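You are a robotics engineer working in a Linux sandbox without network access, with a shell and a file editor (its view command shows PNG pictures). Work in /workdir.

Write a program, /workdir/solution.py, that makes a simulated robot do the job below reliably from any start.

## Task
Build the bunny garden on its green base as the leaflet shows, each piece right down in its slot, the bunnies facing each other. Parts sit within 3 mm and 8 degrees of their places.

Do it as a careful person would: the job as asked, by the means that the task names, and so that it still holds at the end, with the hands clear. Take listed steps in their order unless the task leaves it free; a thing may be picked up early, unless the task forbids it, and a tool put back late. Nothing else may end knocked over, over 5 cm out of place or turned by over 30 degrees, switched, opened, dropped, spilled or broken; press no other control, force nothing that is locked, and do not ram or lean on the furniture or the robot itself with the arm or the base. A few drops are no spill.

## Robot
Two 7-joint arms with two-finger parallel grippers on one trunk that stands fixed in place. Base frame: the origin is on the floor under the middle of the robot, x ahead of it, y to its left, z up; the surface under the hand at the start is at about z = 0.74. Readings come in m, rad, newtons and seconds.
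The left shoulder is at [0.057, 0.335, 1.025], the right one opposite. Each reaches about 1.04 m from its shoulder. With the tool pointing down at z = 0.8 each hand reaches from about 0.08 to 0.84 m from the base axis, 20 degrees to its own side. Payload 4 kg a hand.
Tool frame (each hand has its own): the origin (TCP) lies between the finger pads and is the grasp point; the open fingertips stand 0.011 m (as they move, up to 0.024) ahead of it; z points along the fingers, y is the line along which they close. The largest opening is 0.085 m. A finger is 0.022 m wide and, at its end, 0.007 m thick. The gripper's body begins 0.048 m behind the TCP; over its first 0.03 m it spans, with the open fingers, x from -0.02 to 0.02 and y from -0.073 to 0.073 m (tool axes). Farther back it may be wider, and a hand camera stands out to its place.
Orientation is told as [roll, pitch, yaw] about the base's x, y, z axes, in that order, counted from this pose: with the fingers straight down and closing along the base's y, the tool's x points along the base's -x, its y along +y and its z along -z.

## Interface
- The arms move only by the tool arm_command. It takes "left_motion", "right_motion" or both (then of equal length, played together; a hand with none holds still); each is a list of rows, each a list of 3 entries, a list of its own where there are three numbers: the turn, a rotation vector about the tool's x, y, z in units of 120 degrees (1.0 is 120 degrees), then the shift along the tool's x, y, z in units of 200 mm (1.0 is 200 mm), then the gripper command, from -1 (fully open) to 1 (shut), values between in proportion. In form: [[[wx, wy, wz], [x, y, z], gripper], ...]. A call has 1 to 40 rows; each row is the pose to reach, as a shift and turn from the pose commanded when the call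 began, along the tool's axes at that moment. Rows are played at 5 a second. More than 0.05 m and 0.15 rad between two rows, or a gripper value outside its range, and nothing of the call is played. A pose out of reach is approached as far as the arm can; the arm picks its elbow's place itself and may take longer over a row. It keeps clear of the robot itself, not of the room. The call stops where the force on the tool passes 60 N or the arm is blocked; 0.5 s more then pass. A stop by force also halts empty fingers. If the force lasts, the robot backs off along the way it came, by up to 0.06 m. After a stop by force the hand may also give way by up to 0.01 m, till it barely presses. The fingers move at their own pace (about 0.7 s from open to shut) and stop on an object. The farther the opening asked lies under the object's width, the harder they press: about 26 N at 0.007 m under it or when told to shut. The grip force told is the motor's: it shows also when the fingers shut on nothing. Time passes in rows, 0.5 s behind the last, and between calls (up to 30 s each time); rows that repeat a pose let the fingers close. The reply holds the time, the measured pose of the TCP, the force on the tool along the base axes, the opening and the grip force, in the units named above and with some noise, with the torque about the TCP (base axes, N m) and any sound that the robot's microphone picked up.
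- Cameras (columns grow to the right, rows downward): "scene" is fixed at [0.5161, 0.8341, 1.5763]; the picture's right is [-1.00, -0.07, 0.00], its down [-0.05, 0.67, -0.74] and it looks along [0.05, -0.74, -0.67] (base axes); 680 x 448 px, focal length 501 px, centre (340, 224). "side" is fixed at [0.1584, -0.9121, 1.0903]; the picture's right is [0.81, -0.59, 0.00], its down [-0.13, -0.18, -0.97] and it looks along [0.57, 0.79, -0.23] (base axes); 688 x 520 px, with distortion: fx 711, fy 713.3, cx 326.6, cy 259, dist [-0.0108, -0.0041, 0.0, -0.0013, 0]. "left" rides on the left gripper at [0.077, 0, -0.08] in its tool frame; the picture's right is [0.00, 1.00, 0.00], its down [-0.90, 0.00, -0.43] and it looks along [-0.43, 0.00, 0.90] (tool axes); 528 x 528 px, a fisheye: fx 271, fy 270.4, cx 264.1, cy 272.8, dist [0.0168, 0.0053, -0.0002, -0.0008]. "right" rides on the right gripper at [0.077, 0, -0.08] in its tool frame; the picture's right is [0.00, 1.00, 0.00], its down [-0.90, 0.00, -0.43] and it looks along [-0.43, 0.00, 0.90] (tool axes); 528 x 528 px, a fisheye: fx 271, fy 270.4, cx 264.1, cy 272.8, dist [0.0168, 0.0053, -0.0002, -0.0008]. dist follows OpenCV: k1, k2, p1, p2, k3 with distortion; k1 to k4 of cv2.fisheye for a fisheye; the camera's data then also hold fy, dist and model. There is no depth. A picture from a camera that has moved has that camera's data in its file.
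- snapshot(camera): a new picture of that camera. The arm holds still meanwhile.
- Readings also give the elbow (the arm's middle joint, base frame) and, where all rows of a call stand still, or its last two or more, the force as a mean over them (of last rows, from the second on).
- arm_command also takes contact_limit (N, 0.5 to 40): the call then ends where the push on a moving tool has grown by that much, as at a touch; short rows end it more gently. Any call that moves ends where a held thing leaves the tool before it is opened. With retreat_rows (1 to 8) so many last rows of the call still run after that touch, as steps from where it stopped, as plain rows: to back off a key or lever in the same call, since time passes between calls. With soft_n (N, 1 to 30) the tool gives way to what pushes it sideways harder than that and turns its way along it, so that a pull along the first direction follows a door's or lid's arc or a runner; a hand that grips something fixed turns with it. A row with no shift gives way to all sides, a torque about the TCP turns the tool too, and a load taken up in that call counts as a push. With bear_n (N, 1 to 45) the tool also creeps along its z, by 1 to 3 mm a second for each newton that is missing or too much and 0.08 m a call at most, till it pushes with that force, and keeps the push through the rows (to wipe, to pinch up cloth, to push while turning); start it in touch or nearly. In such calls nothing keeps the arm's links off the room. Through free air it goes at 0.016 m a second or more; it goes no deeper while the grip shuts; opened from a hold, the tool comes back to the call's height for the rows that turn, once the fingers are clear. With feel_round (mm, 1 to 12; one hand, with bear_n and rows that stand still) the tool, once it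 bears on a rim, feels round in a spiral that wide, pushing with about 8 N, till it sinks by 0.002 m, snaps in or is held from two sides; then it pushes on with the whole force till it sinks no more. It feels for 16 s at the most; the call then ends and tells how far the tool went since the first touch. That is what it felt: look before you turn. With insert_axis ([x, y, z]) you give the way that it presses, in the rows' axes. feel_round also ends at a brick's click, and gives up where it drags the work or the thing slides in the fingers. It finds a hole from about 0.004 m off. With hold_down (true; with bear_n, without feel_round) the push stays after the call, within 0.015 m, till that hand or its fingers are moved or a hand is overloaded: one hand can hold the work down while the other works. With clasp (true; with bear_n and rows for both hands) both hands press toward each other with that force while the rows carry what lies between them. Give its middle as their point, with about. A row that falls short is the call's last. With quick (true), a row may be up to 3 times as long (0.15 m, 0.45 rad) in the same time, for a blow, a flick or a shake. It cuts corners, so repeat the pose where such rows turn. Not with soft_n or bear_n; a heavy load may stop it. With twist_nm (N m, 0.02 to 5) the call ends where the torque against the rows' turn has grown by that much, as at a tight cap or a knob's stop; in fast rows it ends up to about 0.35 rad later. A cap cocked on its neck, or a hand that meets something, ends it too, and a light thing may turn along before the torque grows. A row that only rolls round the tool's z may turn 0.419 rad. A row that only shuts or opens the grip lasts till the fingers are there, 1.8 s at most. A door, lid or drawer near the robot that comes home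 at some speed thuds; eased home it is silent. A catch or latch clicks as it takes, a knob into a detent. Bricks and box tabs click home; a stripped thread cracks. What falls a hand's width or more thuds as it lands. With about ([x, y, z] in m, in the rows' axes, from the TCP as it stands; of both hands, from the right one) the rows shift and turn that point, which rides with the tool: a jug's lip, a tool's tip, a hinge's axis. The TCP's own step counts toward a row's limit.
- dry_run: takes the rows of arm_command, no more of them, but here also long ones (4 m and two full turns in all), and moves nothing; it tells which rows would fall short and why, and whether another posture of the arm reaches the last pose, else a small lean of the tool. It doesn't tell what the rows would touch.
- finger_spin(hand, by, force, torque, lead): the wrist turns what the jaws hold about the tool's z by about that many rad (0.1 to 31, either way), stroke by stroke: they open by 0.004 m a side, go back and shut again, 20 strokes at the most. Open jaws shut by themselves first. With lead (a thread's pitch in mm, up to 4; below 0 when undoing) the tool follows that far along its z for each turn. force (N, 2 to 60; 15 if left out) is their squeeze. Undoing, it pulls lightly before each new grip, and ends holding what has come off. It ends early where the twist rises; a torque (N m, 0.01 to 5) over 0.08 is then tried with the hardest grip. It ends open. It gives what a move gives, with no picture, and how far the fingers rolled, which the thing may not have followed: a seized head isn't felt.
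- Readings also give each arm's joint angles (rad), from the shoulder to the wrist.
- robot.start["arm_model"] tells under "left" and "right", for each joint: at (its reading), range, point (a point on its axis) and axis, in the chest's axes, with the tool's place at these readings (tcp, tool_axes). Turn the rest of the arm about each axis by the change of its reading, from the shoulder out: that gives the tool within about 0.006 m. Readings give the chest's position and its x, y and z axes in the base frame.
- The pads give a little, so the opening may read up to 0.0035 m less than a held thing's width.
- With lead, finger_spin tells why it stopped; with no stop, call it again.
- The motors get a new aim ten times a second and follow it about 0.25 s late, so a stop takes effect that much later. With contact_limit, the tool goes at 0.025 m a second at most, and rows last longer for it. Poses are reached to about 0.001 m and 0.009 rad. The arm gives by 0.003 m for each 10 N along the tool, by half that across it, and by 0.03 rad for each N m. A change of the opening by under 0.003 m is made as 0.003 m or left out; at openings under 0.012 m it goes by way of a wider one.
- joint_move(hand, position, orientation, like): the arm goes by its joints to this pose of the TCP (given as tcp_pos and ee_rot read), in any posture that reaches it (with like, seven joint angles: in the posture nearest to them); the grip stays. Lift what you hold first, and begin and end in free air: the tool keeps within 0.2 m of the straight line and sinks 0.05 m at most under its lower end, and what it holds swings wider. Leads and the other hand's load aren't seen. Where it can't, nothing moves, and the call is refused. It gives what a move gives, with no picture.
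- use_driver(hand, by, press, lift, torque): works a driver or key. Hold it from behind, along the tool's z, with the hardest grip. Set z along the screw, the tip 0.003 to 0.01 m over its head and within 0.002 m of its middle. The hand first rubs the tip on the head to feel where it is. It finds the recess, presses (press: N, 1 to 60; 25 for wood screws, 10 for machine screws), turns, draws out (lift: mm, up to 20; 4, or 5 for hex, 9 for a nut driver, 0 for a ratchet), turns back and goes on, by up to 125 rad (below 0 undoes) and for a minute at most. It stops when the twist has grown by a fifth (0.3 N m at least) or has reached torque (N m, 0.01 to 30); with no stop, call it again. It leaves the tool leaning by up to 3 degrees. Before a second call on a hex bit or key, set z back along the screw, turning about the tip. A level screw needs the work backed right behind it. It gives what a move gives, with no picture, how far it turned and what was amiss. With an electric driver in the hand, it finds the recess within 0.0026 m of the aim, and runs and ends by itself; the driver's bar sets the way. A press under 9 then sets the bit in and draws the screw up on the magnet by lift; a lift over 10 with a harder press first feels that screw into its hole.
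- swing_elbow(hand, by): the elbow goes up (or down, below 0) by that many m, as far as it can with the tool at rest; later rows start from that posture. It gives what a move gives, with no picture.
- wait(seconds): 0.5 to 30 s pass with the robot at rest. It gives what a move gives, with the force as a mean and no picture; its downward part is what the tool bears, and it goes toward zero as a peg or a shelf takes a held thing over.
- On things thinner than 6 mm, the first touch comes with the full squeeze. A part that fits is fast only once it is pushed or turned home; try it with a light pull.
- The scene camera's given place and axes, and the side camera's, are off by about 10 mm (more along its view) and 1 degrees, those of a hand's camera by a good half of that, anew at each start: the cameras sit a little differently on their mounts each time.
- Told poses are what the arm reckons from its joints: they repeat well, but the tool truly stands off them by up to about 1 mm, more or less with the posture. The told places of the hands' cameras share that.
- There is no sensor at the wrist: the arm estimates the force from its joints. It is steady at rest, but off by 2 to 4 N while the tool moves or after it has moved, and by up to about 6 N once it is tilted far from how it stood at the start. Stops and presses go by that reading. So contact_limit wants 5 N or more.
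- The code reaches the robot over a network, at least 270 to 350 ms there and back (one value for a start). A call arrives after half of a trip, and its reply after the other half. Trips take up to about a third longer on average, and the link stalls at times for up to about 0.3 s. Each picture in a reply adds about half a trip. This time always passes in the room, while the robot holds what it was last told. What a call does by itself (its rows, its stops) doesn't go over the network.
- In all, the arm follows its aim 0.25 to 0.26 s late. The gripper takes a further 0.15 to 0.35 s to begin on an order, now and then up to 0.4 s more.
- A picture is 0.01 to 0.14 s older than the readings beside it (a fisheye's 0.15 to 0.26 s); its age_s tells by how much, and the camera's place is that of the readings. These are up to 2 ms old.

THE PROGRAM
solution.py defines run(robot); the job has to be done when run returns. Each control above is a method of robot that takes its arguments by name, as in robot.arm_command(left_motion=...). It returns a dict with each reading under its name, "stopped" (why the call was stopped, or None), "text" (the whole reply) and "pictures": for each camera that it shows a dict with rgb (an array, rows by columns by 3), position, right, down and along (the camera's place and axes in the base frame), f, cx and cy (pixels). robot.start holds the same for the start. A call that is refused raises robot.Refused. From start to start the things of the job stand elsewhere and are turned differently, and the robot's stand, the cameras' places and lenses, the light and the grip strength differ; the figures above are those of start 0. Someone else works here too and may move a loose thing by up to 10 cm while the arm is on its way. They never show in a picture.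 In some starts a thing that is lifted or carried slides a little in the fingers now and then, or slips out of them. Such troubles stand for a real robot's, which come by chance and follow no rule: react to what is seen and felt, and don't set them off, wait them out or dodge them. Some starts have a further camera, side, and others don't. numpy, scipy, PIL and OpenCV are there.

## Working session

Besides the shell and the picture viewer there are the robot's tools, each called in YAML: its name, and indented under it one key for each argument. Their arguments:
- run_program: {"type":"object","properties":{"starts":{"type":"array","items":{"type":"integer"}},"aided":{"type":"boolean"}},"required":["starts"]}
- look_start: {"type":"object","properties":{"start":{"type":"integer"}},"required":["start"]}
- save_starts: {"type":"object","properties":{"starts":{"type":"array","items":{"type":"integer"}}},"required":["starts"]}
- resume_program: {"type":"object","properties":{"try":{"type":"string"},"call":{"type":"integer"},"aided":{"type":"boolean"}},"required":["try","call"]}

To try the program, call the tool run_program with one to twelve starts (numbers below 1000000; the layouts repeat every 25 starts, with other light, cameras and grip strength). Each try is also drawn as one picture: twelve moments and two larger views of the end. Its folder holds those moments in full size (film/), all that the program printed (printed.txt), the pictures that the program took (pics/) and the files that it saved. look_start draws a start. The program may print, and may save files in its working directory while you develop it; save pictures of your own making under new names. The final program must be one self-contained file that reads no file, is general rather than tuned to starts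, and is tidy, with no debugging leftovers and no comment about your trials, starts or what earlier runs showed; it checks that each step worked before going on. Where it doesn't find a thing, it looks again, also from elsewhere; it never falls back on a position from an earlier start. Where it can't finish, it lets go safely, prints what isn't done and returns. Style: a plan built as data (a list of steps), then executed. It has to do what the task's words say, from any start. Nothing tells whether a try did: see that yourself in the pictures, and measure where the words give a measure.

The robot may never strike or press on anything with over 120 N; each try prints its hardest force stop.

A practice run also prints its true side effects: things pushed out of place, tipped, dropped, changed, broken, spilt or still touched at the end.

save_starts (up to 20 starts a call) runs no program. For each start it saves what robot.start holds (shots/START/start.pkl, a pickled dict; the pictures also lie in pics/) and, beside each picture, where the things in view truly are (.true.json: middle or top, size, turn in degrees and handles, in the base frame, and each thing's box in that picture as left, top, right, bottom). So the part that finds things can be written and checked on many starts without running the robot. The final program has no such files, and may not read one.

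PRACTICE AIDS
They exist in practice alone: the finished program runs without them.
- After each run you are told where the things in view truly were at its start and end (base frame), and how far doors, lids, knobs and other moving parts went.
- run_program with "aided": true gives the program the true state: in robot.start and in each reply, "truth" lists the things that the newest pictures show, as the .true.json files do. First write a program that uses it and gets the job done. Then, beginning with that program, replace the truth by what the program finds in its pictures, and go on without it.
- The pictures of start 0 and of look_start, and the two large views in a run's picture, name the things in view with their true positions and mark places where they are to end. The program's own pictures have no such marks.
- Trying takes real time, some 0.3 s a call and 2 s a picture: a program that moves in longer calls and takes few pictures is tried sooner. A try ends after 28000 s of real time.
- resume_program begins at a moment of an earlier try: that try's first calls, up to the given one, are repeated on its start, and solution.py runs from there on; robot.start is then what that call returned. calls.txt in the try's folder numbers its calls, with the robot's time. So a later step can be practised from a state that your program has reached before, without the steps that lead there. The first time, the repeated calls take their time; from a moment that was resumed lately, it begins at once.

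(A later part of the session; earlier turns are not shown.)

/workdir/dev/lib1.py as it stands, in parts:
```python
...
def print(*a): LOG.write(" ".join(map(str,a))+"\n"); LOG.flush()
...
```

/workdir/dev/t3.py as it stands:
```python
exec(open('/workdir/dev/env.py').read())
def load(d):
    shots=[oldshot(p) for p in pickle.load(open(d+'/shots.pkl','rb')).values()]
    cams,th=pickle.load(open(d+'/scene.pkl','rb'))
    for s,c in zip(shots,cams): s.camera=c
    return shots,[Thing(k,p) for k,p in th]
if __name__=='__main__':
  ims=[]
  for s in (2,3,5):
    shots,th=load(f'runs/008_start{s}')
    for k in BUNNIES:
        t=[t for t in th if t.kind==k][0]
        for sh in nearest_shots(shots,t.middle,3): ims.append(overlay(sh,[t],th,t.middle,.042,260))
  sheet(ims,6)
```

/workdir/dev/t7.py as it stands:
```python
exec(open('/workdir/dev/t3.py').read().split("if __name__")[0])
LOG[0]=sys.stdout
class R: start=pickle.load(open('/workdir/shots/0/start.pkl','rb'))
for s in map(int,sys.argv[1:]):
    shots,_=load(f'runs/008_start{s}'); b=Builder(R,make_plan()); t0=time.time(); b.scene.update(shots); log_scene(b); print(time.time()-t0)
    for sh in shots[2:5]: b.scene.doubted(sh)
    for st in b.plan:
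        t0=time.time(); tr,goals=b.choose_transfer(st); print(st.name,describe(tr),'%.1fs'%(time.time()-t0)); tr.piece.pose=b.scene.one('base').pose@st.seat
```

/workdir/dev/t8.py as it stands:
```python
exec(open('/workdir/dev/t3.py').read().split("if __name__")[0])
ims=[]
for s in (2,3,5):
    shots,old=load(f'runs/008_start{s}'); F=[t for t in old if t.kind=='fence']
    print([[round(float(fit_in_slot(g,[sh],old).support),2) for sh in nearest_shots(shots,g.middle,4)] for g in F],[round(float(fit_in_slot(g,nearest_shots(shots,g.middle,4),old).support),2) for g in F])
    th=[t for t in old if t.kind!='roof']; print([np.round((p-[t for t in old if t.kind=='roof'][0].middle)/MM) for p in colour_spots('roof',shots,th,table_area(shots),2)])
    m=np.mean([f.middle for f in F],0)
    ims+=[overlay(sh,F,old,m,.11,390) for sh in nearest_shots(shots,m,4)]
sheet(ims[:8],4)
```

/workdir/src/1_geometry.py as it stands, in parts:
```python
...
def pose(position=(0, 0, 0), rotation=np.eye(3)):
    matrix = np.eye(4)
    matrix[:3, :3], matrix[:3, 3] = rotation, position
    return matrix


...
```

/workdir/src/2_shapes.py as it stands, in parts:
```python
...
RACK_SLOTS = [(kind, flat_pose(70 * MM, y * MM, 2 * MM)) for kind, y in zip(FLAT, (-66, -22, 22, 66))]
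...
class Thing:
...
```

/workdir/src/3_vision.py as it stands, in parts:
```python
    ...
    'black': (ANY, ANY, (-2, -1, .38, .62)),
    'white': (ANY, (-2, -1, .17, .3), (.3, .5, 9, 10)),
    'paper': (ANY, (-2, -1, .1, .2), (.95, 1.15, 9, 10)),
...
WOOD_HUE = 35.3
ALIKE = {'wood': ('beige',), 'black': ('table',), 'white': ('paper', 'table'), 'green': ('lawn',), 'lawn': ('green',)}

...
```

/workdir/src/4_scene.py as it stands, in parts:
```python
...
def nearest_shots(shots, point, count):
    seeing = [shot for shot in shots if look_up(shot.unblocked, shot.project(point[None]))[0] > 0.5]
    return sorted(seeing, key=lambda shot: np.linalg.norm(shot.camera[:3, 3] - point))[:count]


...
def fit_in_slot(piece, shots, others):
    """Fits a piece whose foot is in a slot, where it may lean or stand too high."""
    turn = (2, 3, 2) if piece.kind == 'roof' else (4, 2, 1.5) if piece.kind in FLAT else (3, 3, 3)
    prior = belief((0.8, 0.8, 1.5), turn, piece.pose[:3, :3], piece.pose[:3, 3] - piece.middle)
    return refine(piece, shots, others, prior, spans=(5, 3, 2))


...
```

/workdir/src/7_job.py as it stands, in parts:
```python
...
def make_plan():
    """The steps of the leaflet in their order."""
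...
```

View /workdir/view/a.png

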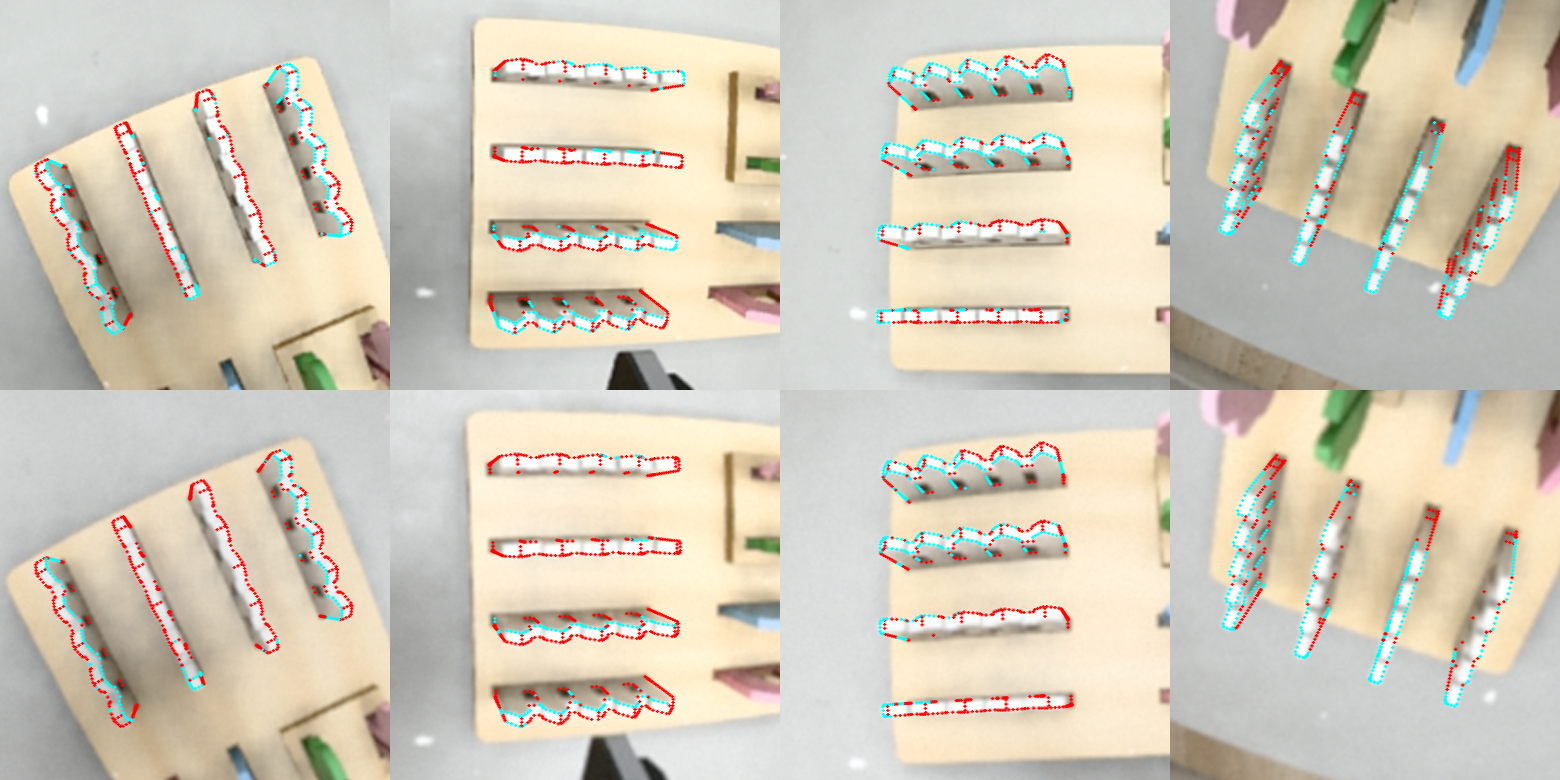

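```bash
cd /workdir && sed -i "s/'white': ('paper', 'table'),/'white': ('paper', 'table', 'wood'),/; s/'white': (ANY, (-2, -1, .17, .3)/'white': (ANY, (-2, -1, .19, .29)/" src/3_vision.py && cat >> dev/t8.py <<'E'
for s in (2,3,5):
    shots,old=load(f'runs/008_start{s}'); base=old[0]
    print('empty',[round(float(fit_in_slot(g,nearest_shots(shots,g.middle,4),old).support),2) for g in [Thing(st.kind,base.pose@st.seat) for st in make_plan()]])
    rack=[t for t in old if t.kind=='rack'][0]; tray=[t for t in old if t.kind=='tray'][0]
    print('on tray',[round(float(fit_in_slot(g,nearest_shots(shots,g.middle,4),old).support),2) for g in [Thing(k,tray.pose@sl) for k,sl in RACK_SLOTS]])
E
python3 dev/t8.py; python3 dev/t7.py 3
```

```text
[[0.64, 0.75, 0.6, 0.52], [0.77, 0.65, 0.6, 0.77], [0.63, 0.69, 0.66, 0.63], [0.65, 0.63, 0.67, 0.56]] [0.62, 0.69, 0.65, 0.61]
[array([-18.,  13., -13.]), array([-138.,  545.,  -25.])]
[[0.59, 0.69, 0.53, 0.63], [0.75, 0.58, 0.55, 0.71], [0.59, 0.57, 0.6, 0.6], [0.61, 0.53, 0.58, 0.52]] [0.59, 0.63, 0.57, 0.55]
[array([-21.,  10., -13.]), array([-197.,  534.,  -25.])]
[[0.7, 0.56, 0.65, 0.71], [0.65, 0.74, 0.66, 0.64], [0.67, 0.63, 0.7, 0.56], [0.62, 0.64, 0.65, 0.53]] [0.64, 0.65, 0.63, 0.61]
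[array([ 10.,  -8., -30.]), array([ 30., 544.,  -6.])]
empty [0.0, 0.0, 0.0, 0.02, 0.0, 0.0, 0.2, 0.03, 0.11, 0.09, 0.04, 0.06, 0.01, 0.02, 0.03, 0.02]
on tray [0.0, 0.0, 0.0, 0.0, 0.03, 0.02, 0.01, 0.03]
empty [0.0, 0.0, 0.0, 0.02, 0.0, 0.0, 0.14, 0.01, 0.07, 0.05, 0.06, 0.06, 0.0, 0.02, 0.03, 0.01]
on tray [0.0, 0.0, 0.0, 0.0, 0.03, 0.02, 0.02, 0.03]
empty [0.0, 0.0, 0.0, 0.03, 0.0, 0.0, 0.1, 0.03, 0.02, 0.05, 0.04, 0.06, 0.04, 0.02, 0.02, 0.02]
on tray [0.0, 0.0, 0.0, 0.0, 0.02, 0.03, 0.03, 0.01]
   0     0 scene lacks {} seated ................
17.28801918029785
   0     0    doubt []
   0     0    doubt []
   0     0    doubt []
door wall left cost 0.3 w6 tip [ 0.  0. 44.] lean 0 | pick 0.3 at [0.582 0.204 0.741] tilt 1 open 19 back q [0.9 1. ] r 0.542 | drop 0.0 q [1.3 0.9] r 0.681 0.7s
window wall right cost 1.6 w6 tip [22.  0. 22.] lean 45 | pick 0.5 at [0.626 0.207 0.741] tilt 0 open 18 back q [0.7 1.5] r 0.643 | drop 0.1 q [1.2 1.5] r 0.698 4.2s
roof right cost 0.4 w12 tip [ 0. -5.  7.] lean 30 | pick 0.1 at [ 0.777 -0.335  0.78 ] tilt 6 open 24 back q [ 1.2 -1.4] r 0.694 | drop 0.1 q [0.8 1.1] r 0.616 0.2s
green tree left cost 0.3 w6 tip [ 5.  0. 86.] lean 30 | pick 0.0 at [0.67  0.209 0.743] tilt 1 open 20 back q [1.  1.7] r 0.607 | drop 0.0 q [1.1 1.2] r 0.683 0.3s
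pink tree left cost 0.6 w6 tip [-22.   0.  65.] lean 15 | pick 0.0 at [0.714 0.211 0.743] tilt 0 open 19 back q [1.2 1.4] r 0.655 | drop 0.2 q [ 1.2 -0.9] r 0.683 0.4s
egg right cost 7.4 w26 tip [ 6.  0. 24.] lean 68 | pick 0.6 at [ 0.607 -0.394  0.752] tilt 89 open 38 back q [1.5 0.5] r 0.677 | drop 4.9 q [ 1.3 -2.3] r 0.627 7.3s
black bunny right cost 5.9 w44 tip [0. 4. 4.] lean 0 | pick 2.6 at [ 0.635 -0.23   0.749] tilt 0 open 51 back q [ 1.  -1.4] r 0.587 | drop 2.8 q [1.3 0.6] r 0.696 0.7s
beige bunny right cost 4.1 w28 tip [-5.  0.  9.] lean 30 | pick 0.3 at [ 0.701 -0.238  0.752] tilt 2 open 40 back q [ 0.7 -1.3] r 0.582 | drop 3.3 q [ 0.9 -1.6] r 0.595 0.8s
back left fence left cost 5.8 w6 tip [43.  0. 36.] lean 23 | pick 0.0 at [0.576 0.338 0.741] tilt 0 open 18 back q [1.2 0.7] r 0.552 | drop 4.7 q [ 1.2 -1.8] r 0.696 10.5s
back right fence left cost 1.3 w6 tip [-16.   0.  40.] lean 38 | pick 0.0 at [0.62  0.34  0.742] tilt 0 open 18 back q [1.4 0.7] r 0.607 | drop 0.2 q [ 1.1 -1.7] r 0.698 0.7s
left fence left cost 0.9 w6 tip [-36.   0.  29.] lean 15 | pick 0.0 at [0.664 0.343 0.742] tilt 0 open 18 back q [1.  1.7] r 0.615 | drop 0.3 q [ 0.8 -1. ] r 0.552 0.3s
right fence left cost 0.5 w6 tip [-18.   0.  32.] lean 23 | pick 0.1 at [0.708 0.345 0.742] tilt 0 open 18 back q [1.2 1.7] r 0.662 | drop 0.1 q [ 1.  -1.2] r 0.678 0.3s
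carrot 1 left cost 0.1 w18 tip [ 1.  0. 18.] lean 8 | pick 0.0 at [ 0.562 -0.166  0.74 ] tilt 0 open 30 back q [1.2 1. ] r 0.689 | drop 0.0 q [ 0.9 -1.2] r 0.575 0.3s
carrot 2 left cost 2.2 w18 tip [ 3.  0. 25.] lean 30 | pick 0.0 at [ 0.569 -0.253  0.74 ] tilt 0 open 30 back q [1.1 1.7] r 0.682 | drop 1.2 q [1.4 0.9] r 0.645 9.0s
carrot 3 right cost 0.1 w18 tip [ 1.  0. 18.] lean 8 | pick 0.0 at [ 0.682 -0.151  0.74 ] tilt 0 open 30 back q [ 1.1 -1.2] r 0.642 | drop 0.1 q [ 1.  -0.4] r 0.623 0.3s
carrot 4 left cost 4.7 w18 tip [ 1.  0. 27.] lean 60 | pick 1.2 at [ 0.557 -0.444  0.75 ] tilt 92 open 30 back q [ 0.9 -0.5] r 0.723 | drop 1.1 q [1.4 0.7] r 0.607 2.8s
```

```bash
cd /workdir && cat build.sh && wc -l src/*.py dev/*.py
```

```text
#!/bin/bash
# build.sh [final]
cd /workdir
if [ "$1" = final ]; then cat src/[0-9]*.py | grep -v '# DEV$' > solution.py; else cat src/[0-9]*.py dev/tail.py > solution.py; fi
python3 -c "import ast;ast.parse(open('solution.py').read())" && wc -l solution.py
    99 src/1_geometry.py
   254 src/2_shapes.py
   243 src/3_vision.py
   318 src/4_scene.py
   387 src/5_planner.py
    90 src/6_arms.py
   338 src/7_job.py
    63 dev/ba.py
    34 dev/env.py
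    25 dev/lib0.py
    83 dev/lib1.py
    24 dev/p1.py
    44 dev/rect.py
    10 dev/show.py
    12 dev/t1.py
    31 dev/t2.py
    14 dev/t3.py
    14 dev/t4.py
    13 dev/t5.py
    32 dev/t6.py
     8 dev/t7.py
    14 dev/t8.py
    58 dev/tail.py
  2208 total
```

```bash
cd /workdir && cat src/1_geometry.py src/2_shapes.py
```

```text
"""Builds the bunny garden on its green base, in the order of the leaflet.

The hand cameras are calibrated on the base, every thing is found by fitting its outline to
the pictures, and each piece is moved with a grasp that is planned for reach and clearance.
"""
from dataclasses import dataclass
from functools import cached_property, lru_cache, reduce
from itertools import chain, product

import cv2
import numpy as np
from scipy import ndimage
from scipy.optimize import least_squares
from scipy.spatial import ConvexHull, cKDTree
from scipy.spatial.transform import Rotation

MM = 0.001
DEG = np.pi / 180
X, Y, Z = np.eye(3)
TABLE_Z = 0.74


# ---------------------------------------------------------------- geometry

def unit(v):
    return v / np.maximum(np.linalg.norm(v, axis=-1, keepdims=True), 1e-12)


def dot(a, b):
    return (a * b).sum(-1)


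def pose(position=(0, 0, 0), rotation=np.eye(3)):
    matrix = np.eye(4)
    matrix[:3, :3], matrix[:3, 3] = rotation, position
    return matrix


def spin(vector):
    return Rotation.from_rotvec(vector).as_matrix()


def spin_of(rotation):
    return Rotation.from_matrix(rotation).as_rotvec()


def flat_pose(x, y, z, yaw=0.0):
    return pose((x, y, z), spin(Z * yaw))


HALF_TURN = flat_pose(0, 0, 0, np.pi)


def inverse(matrix):
    return pose(-matrix[:3, 3] @ matrix[:3, :3], matrix[:3, :3].T)


def carry(matrix, points):
    return points @ matrix[:3, :3].T + matrix[:3, 3]


def shifted(matrix, shift):
    return pose(matrix[:3, 3] + shift, matrix[:3, :3])


def turned(matrix, vector, about):
    """The pose after a turn (a rotation vector in the outer frame) about a point."""
    rotation = spin(vector)
    return pose(about + rotation @ (matrix[:3, 3] - about), rotation @ matrix[:3, :3])


def blend(a, b, share):
    turn = spin_of(b[:3, :3] @ a[:3, :3].T)
    return pose(a[:3, 3] + (b[:3, 3] - a[:3, 3]) * share, spin(turn * share) @ a[:3, :3])


def apart(a, b):
    """Distance and angle between two poses."""
    cosine = (np.trace(a[:3, :3].T @ b[:3, :3]) - 1) / 2
    return np.linalg.norm(a[:3, 3] - b[:3, 3]), np.arccos(np.clip(cosine, -1, 1))


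def turn_between(a, b):
    """The smallest turn that takes one direction to another."""
    axis = np.cross(a, b)
    return unit(axis) * np.arctan2(np.linalg.norm(axis), a @ b)


def tilt_of(matrix):
    return np.arccos(np.clip(matrix[2, 2], -1, 1))


def yaw_of(matrix):
    return np.arctan2(matrix[1, 0] - matrix[0, 1], matrix[0, 0] + matrix[1, 1])


def ramp(value, zero, one):
    return np.clip((value - zero) / (one - zero), 0, 1)


# ---------------------------------------------------------------- shapes (sizes in mm)

def bounds(corners):
    """The middle and half the size of the box round these points, and the radius of the ball."""
    middle = (corners.min(0) + corners.max(0)) / 2
    return middle, np.ptp(corners, axis=0) / 2, np.linalg.norm(corners - middle, axis=1).max()


class Solid:
    """A convex lump of one colour."""

    def __init__(self, corners, colour):
        self.colour = colour
        self.hull = ConvexHull(np.array(corners, float) * MM)
        self.corners = self.hull.points[self.hull.vertices]
        self.planes = np.unique(self.hull.equations.round(6), axis=0).astype(np.float32)
        self.middle, self.half, self.radius = bounds(self.corners)

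    def outside(self, points):
        return (points @ self.planes[:, :3].T + self.planes[:, 3]).max(-1)

    def edges(self):
        """Each edge as its two ends and the normals of its two faces."""
        hull = self.hull
        for face, others in enumerate(hull.neighbors):
            for corner, other in enumerate(others):
                normals = hull.equations[[face, other], :3]
                if other > face and normals[0] @ normals[1] < 0.9999:
                    yield (*hull.points[np.delete(hull.simplices[face], corner)], *normals)

    @cached_property
    def wires(self):
        """The corners, and points along the long edges."""
        lines = [np.linspace(a, b, int(np.linalg.norm(b - a) / (8 * MM)) + 2)[1:-1] for a, b, *_ in self.edges()]
        return np.vstack([self.corners, *lines])

    def skin(self, step):
        for a, b, c in self.hull.points[self.hull.simplices]:
            count = int(max(np.linalg.norm([b - a, c - a, c - b], axis=1)) / step) + 1
            u, v = np.mgrid[:count + 1, :count + 1].reshape(2, -1) / count
            yield (a + np.outer(u, b - a) + np.outer(v, c - a))[u + v < 1.001]

    def entry(self, origin, rays):
        """How far each ray goes until it meets the solid."""
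        offset = self.middle - origin
        distance = np.full(len(rays), np.inf)
        near = rays @ offset > np.sqrt(max(offset @ offset - self.radius ** 2, 0))
        if near.any():
            slope = rays[near].astype(np.float32) @ self.planes[:, :3].T + 1e-12
            cross = -(self.planes[:, :3] @ origin + self.planes[:, 3]).astype(np.float32) / slope
            enter = np.where(slope < 0, cross, -np.inf).max(1)
            leave = np.where(slope > 0, cross, np.inf).min(1)
            distance[near] = np.where((enter < leave) & (enter > 0), enter, np.inf)
        return distance


class Shape:
    """Solids, and marks (outline, colour round it) on the level top of the first solid."""

    def __init__(self, solids, marks=(), step=3.0):
        self.solids, self.marks, self.step = solids, marks, step * MM
        self.corners = np.vstack([solid.corners for solid in solids])
        self.middle, self.half, self.radius = bounds(self.corners)

    def outside(self, points):
        return np.min([solid.outside(points) for solid in self.solids], axis=0)

    def nearest(self, points, limit):
        """How near the points come to the shape, up to a limit."""
        points = points[np.all(np.abs(points - self.middle) < self.half + limit, axis=1)]
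        for solid in self.solids if len(points) else ():
            near = np.all(np.abs(points - solid.middle) < solid.half + max(limit, 0), axis=1)
            limit = solid.outside(points[near]).min(initial=limit)
        return limit

    @cached_property
    def wires(self):
        return np.vstack([solid.wires for solid in self.solids])

    @cached_property
    def cloud(self):
        points = np.vstack([part for solid in self.solids for part in solid.skin(self.step * 0.7)])
        points = np.vstack([self.corners, points])
        points = points[self.outside(points) > -0.3 * MM]
        return points[np.unique(np.floor(points / (self.step * 0.8)), axis=0, return_index=True)[1]]

    @cached_property
    def edges(self):
        """Points along all edges: place, stretch, the normals of both faces, colour, is a mark."""
        lines = [(*edge, solid.colour, False) for solid in self.solids for edge in solid.edges()]
        top = self.solids[0].corners[:, 2].max()
        for outline, colour in self.marks:
            ring = np.c_[np.array(outline) * MM, np.full(len(outline), top)]
            for a, b in zip(ring, np.roll(ring, -1, axis=0)):
                lines.append((a, b, Z, unit(np.cross(Z, b - a)), colour, True))
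        rows = []
        for a, b, *rest in lines:
            count = int(np.linalg.norm(b - a) / self.step) + 1
            rows += [(a + (b - a) * (k + 0.5) / count, (b - a) / count, *rest) for k in range(count)]
        place, stretch, first, second, colour, mark = map(np.array, zip(*rows))
        bare = np.all([self.outside(place + 0.3 * MM * normal) > 0 for normal in (first, second)], axis=0)
        return [column[bare | mark] for column in (place, stretch, first, second, colour, mark)]


def circle(x, y, radius, count=20):
    angles = np.arange(count) * 2 * np.pi / count
    return np.c_[x + radius * np.cos(angles), y + radius * np.sin(angles)]


def oblong(x, y, length, width, cut=0.0):
    """A counter-clockwise rectangle, perhaps with its corners cut off."""
    a, b = length / 2, width / 2
    half = [(a, cut - b), (a, b - cut), (a - cut, b), (cut - a, b)] if cut else [(a, -b), (a, b)]
    return np.vstack([half, -np.array(half)]) + (x, y)


def prism(outline, low, high, colour):
    return Solid([(x, y, z) for x, y in outline for z in (low, high)], colour)


def board(outline, colour, thickness=6):
    return Solid([(x, y, z) for x, z in outline for y in (-thickness / 2, thickness / 2)], colour)


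def lathe(profile, colour):
    return Solid([(x, y, z) for radius, z in profile for x, y in circle(0, 0, radius * 1.01, 16)], colour)


def blob(middle, radii, colour):
    rings = [(x, y, np.sin(a)) for a in np.arange(-75, 76, 25) * DEG for x, y in circle(0, 0, np.cos(a), 12)]
    return Solid(np.array(rings) * radii * 1.02 + middle, colour)


def mirrored(outline):
    return [np.array(outline, float) * (side, 1) for side in (1, -1)]


def wall_shape(colour):
    return Shape([board(np.vstack(mirrored([(30.5, 0), (32, 1.5), (32, 52), (0, 80)])), colour)])


def fence_shape():
    picket = np.vstack(mirrored([(7, 10), (7, 48.5), (0, 58)]))
    outlines = [oblong(0, 9, 98, 18), oblong(0, 38, 96, 8)] + [picket + (x, 0) for x in range(-42, 43, 21)]
    return Shape([board(outline, 'white') for outline in outlines])


def tree_shape(colour, foot, joint):
    """A tree half; joint is the range of heights in which its two sides hang together."""
    crown = circle(0, 93.5, 19.5, 32)
    side = [[(3.9, 0), (foot - 1.5, 0), (foot, 1.5), (foot, 12), (12, 24), (3.9, 24)], oblong(7.95, 55, 8.1, 66),
            circle(19.5, 57, 14, 24), np.maximum(circle(18.5, 74, 16, 24), (3.9, 0)),
            np.maximum(crown[crown[:, 0] > 3], (3.9, 0))]
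    outlines = [half for outline in side for half in mirrored(outline)]
    return Shape([board(outline, colour) for outline in outlines + [oblong(0, np.mean(joint), 9, np.ptp(joint))]])


def roof_shape():
    slabs = [board(half, 'red', 66) for half in mirrored([(0, 0), (41, -36), (43, -33.7), (0, 4)])]
    blocks = [board(half, 'wood', 38) for half in mirrored([(9.5, -8), (23, -19.8), (20.4, -22.5), (7, -10.8)])]
    return Shape(slabs + [board(oblong(0, 9, 12, 18), 'white', 66)] + blocks)


def bunny_shape(colour):
    lumps = [((2, 0, 20.7), (14.5, 10.8, 11.5)), ((-9.3, 0, 32.8), (9.2, 8, 8.4)), ((-2.3, -1.7, 44.7), (3, 2.8, 6)),
             ((2, 0.5, 41.3), (5.7, 4.2, 3.8)), ((-7, 6.7, 15.4), (6, 3.8, 4.2)), ((-7, -6.7, 15.4), (6, 3.8, 4.2))]
    return Shape([blob(*lump, colour) for lump in lumps] + [prism(oblong(0, 0, 44, 28, 6), 0, 12, 'wood')])


def carrot_shape():
    root = lathe([(5, 9.5), (7.6, 19), (9, 27), (9, 32), (8, 36), (5, 38.5)], 'orange')
    leaf = lathe([(2, 38), (4.6, 45), (5.3, 50), (4.6, 55), (2, 58.5)], 'green')
    return Shape([root, lathe([(4, 0), (5, 1), (5, 10)], 'orange'), leaf], step=2.5)


def egg_shape():
    shell = lathe([(5, 11.5), (9.3, 15.5), (12, 21), (12.9, 27), (12.2, 33), (9.8, 39), (6.3, 43.3), (2, 45.5)], 'purple')
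    return Shape([shell, lathe([(10, 0), (11, 1), (11, 12)], 'wood')], step=2.5)


def base_shape():
    slots = [oblong(x, 75, 100, 8) for x in (-55, 55)] + [oblong(x, 11, 8, 100) for x in (-116, 116)]
    slots += [oblong(-58, y, 66, 8) for y in (1, 47)] + [circle(6, 21, 12)]
    slots += [oblong(-50, -30, 46, 30, 6.6), oblong(68, -55, 46, 30, 6.6)]
    cross = np.array([(21, -4), (21, 4), (4, 4), (4, 16), (-4, 16), (-4, 4)])
    slots.append(np.vstack([cross, -cross]) + (62, 25))
    holes = [(circle(x, -65, 6, 12), 'soil') for x in (-90, -57, -24, 9)]
    lawn = prism(oblong(0, 0, 250, 170, 1.5), 19.9, 20, 'lawn')
    return Shape([lawn, prism(oblong(0, 0, 250, 170, 1.5), 0, 19.9, 'wood')], [(s, 'lawn') for s in slots] + holes, step=4)


SHAPES = {
    'door': wall_shape('pink'),
    'window': wall_shape('blue'),
    'roof': roof_shape(),
    'green tree': tree_shape('green', 20, (0, 57.5)),
    'pink tree': tree_shape('pink', 15, (58.5, 113)),
    'egg': egg_shape(),
    'black bunny': bunny_shape('black'),
    'beige bunny': bunny_shape('beige'),
    'fence': fence_shape(),
    'carrot': carrot_shape(),
    'base': base_shape(),
    'rack': Shape([prism(oblong(0, 0, 250, 200, 5), 0, 9, 'wood'), prism(oblong(70, 44.5, 62, 71), 9, 18, 'wood')], step=5),
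    'tray': Shape([prism(oblong(0, 0, 220, 200, 5), 0, 9, 'wood')], step=5),
    'leaflet': Shape([Solid([(x, y, z) for x, z in ((0, 0), (146, 258), (148, 257), (2, 0)) for y in (-210, 210)],
                            'paper')], step=8),
}
FLAT = ('door', 'window', 'green tree', 'pink tree', 'fence')
ROUND = ('carrot', 'egg')
BUNNIES = ('black bunny', 'beige bunny')
FIXTURES = ('base', 'rack', 'tray', 'leaflet')
BASE_HEIGHT, SLOT_DEPTH, HOLE_DEPTH = 20 * MM, 10 * MM, 7 * MM
RACK_SLOTS = [(kind, flat_pose(70 * MM, y * MM, 2 * MM)) for kind, y in zip(FLAT, (-66, -22, 22, 66))]
RACK_SLOTS += [('fence', flat_pose(-64 * MM, y * MM, 2 * MM)) for y in (-66, -22, 22, 66)]


def fingertip(gap):
    """How far the fingertips stand ahead of the TCP at an opening."""
    return np.sqrt(0.0572 ** 2 - (gap / 2 - 0.0053) ** 2) - 0.0328


@lru_cache(maxsize=None)
def hand_shape(gap_mm):
    """The gripper with its wrist and camera, in the tool frame."""
    a, tip = gap_mm / 2, fingertip(gap_mm * MM) / MM
    knuckle = (65 + a / 5, -67 - a * a / 90)
    fingers = [(11, [(a, tip), (a + 6.5, tip), (a + 6.5, tip - 38), (a, tip - 38)]),
               (11, [(a + 6, tip - 6.5), (a + 12, tip - 7), (a + 13, tip - 38), (a + 6, tip - 38)]),
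               (14, [(a + 0.5, tip - 38), (a + 13, tip - 33), (a + 31, tip - 42), (a + 34, tip - 49), (a + 3, tip - 52)]),
               (19, [(a + 3, tip - 52), (a + 34, tip - 49), knuckle, (knuckle[0] - 8, knuckle[1] - 14), (10, -80), (9, -48)])]
    solids = [Solid([(x, y, z) for y, z in half for x in (-width, width)], 'hand')
              for width, outline in fingers for half in mirrored(outline)]
    solids += [Solid([(x, y, z) for y, z in np.vstack(mirrored([(24, -46), (43, -80), (40, -100)])) for x in (-20, 20)], 'hand'),
               prism(circle(0, 0, 40, 12), -200, -96, 'hand'), prism(circle(0, 0, 48, 12), -360, -200, 'hand'),
               prism(oblong(-43, 0, 28, 42), -123, -79, 'hand'), prism(oblong(56, 0, 52, 100), -166, -136, 'hand'),
               Solid([(x, y, z) for x, z in ((38, -127), (101, -103), (91, -79), (63, -92)) for y in (-17, 17)], 'hand')]
    return Shape(solids, step=6)


@dataclass(eq=False)
class Thing:
    kind: str
    pose: np.ndarray
    shape: Shape = None

    def __post_init__(self):
        self.shape = self.shape or SHAPES[self.kind]

    @property
    def middle(self):
        return carry(self.pose, self.shape.middle)
```

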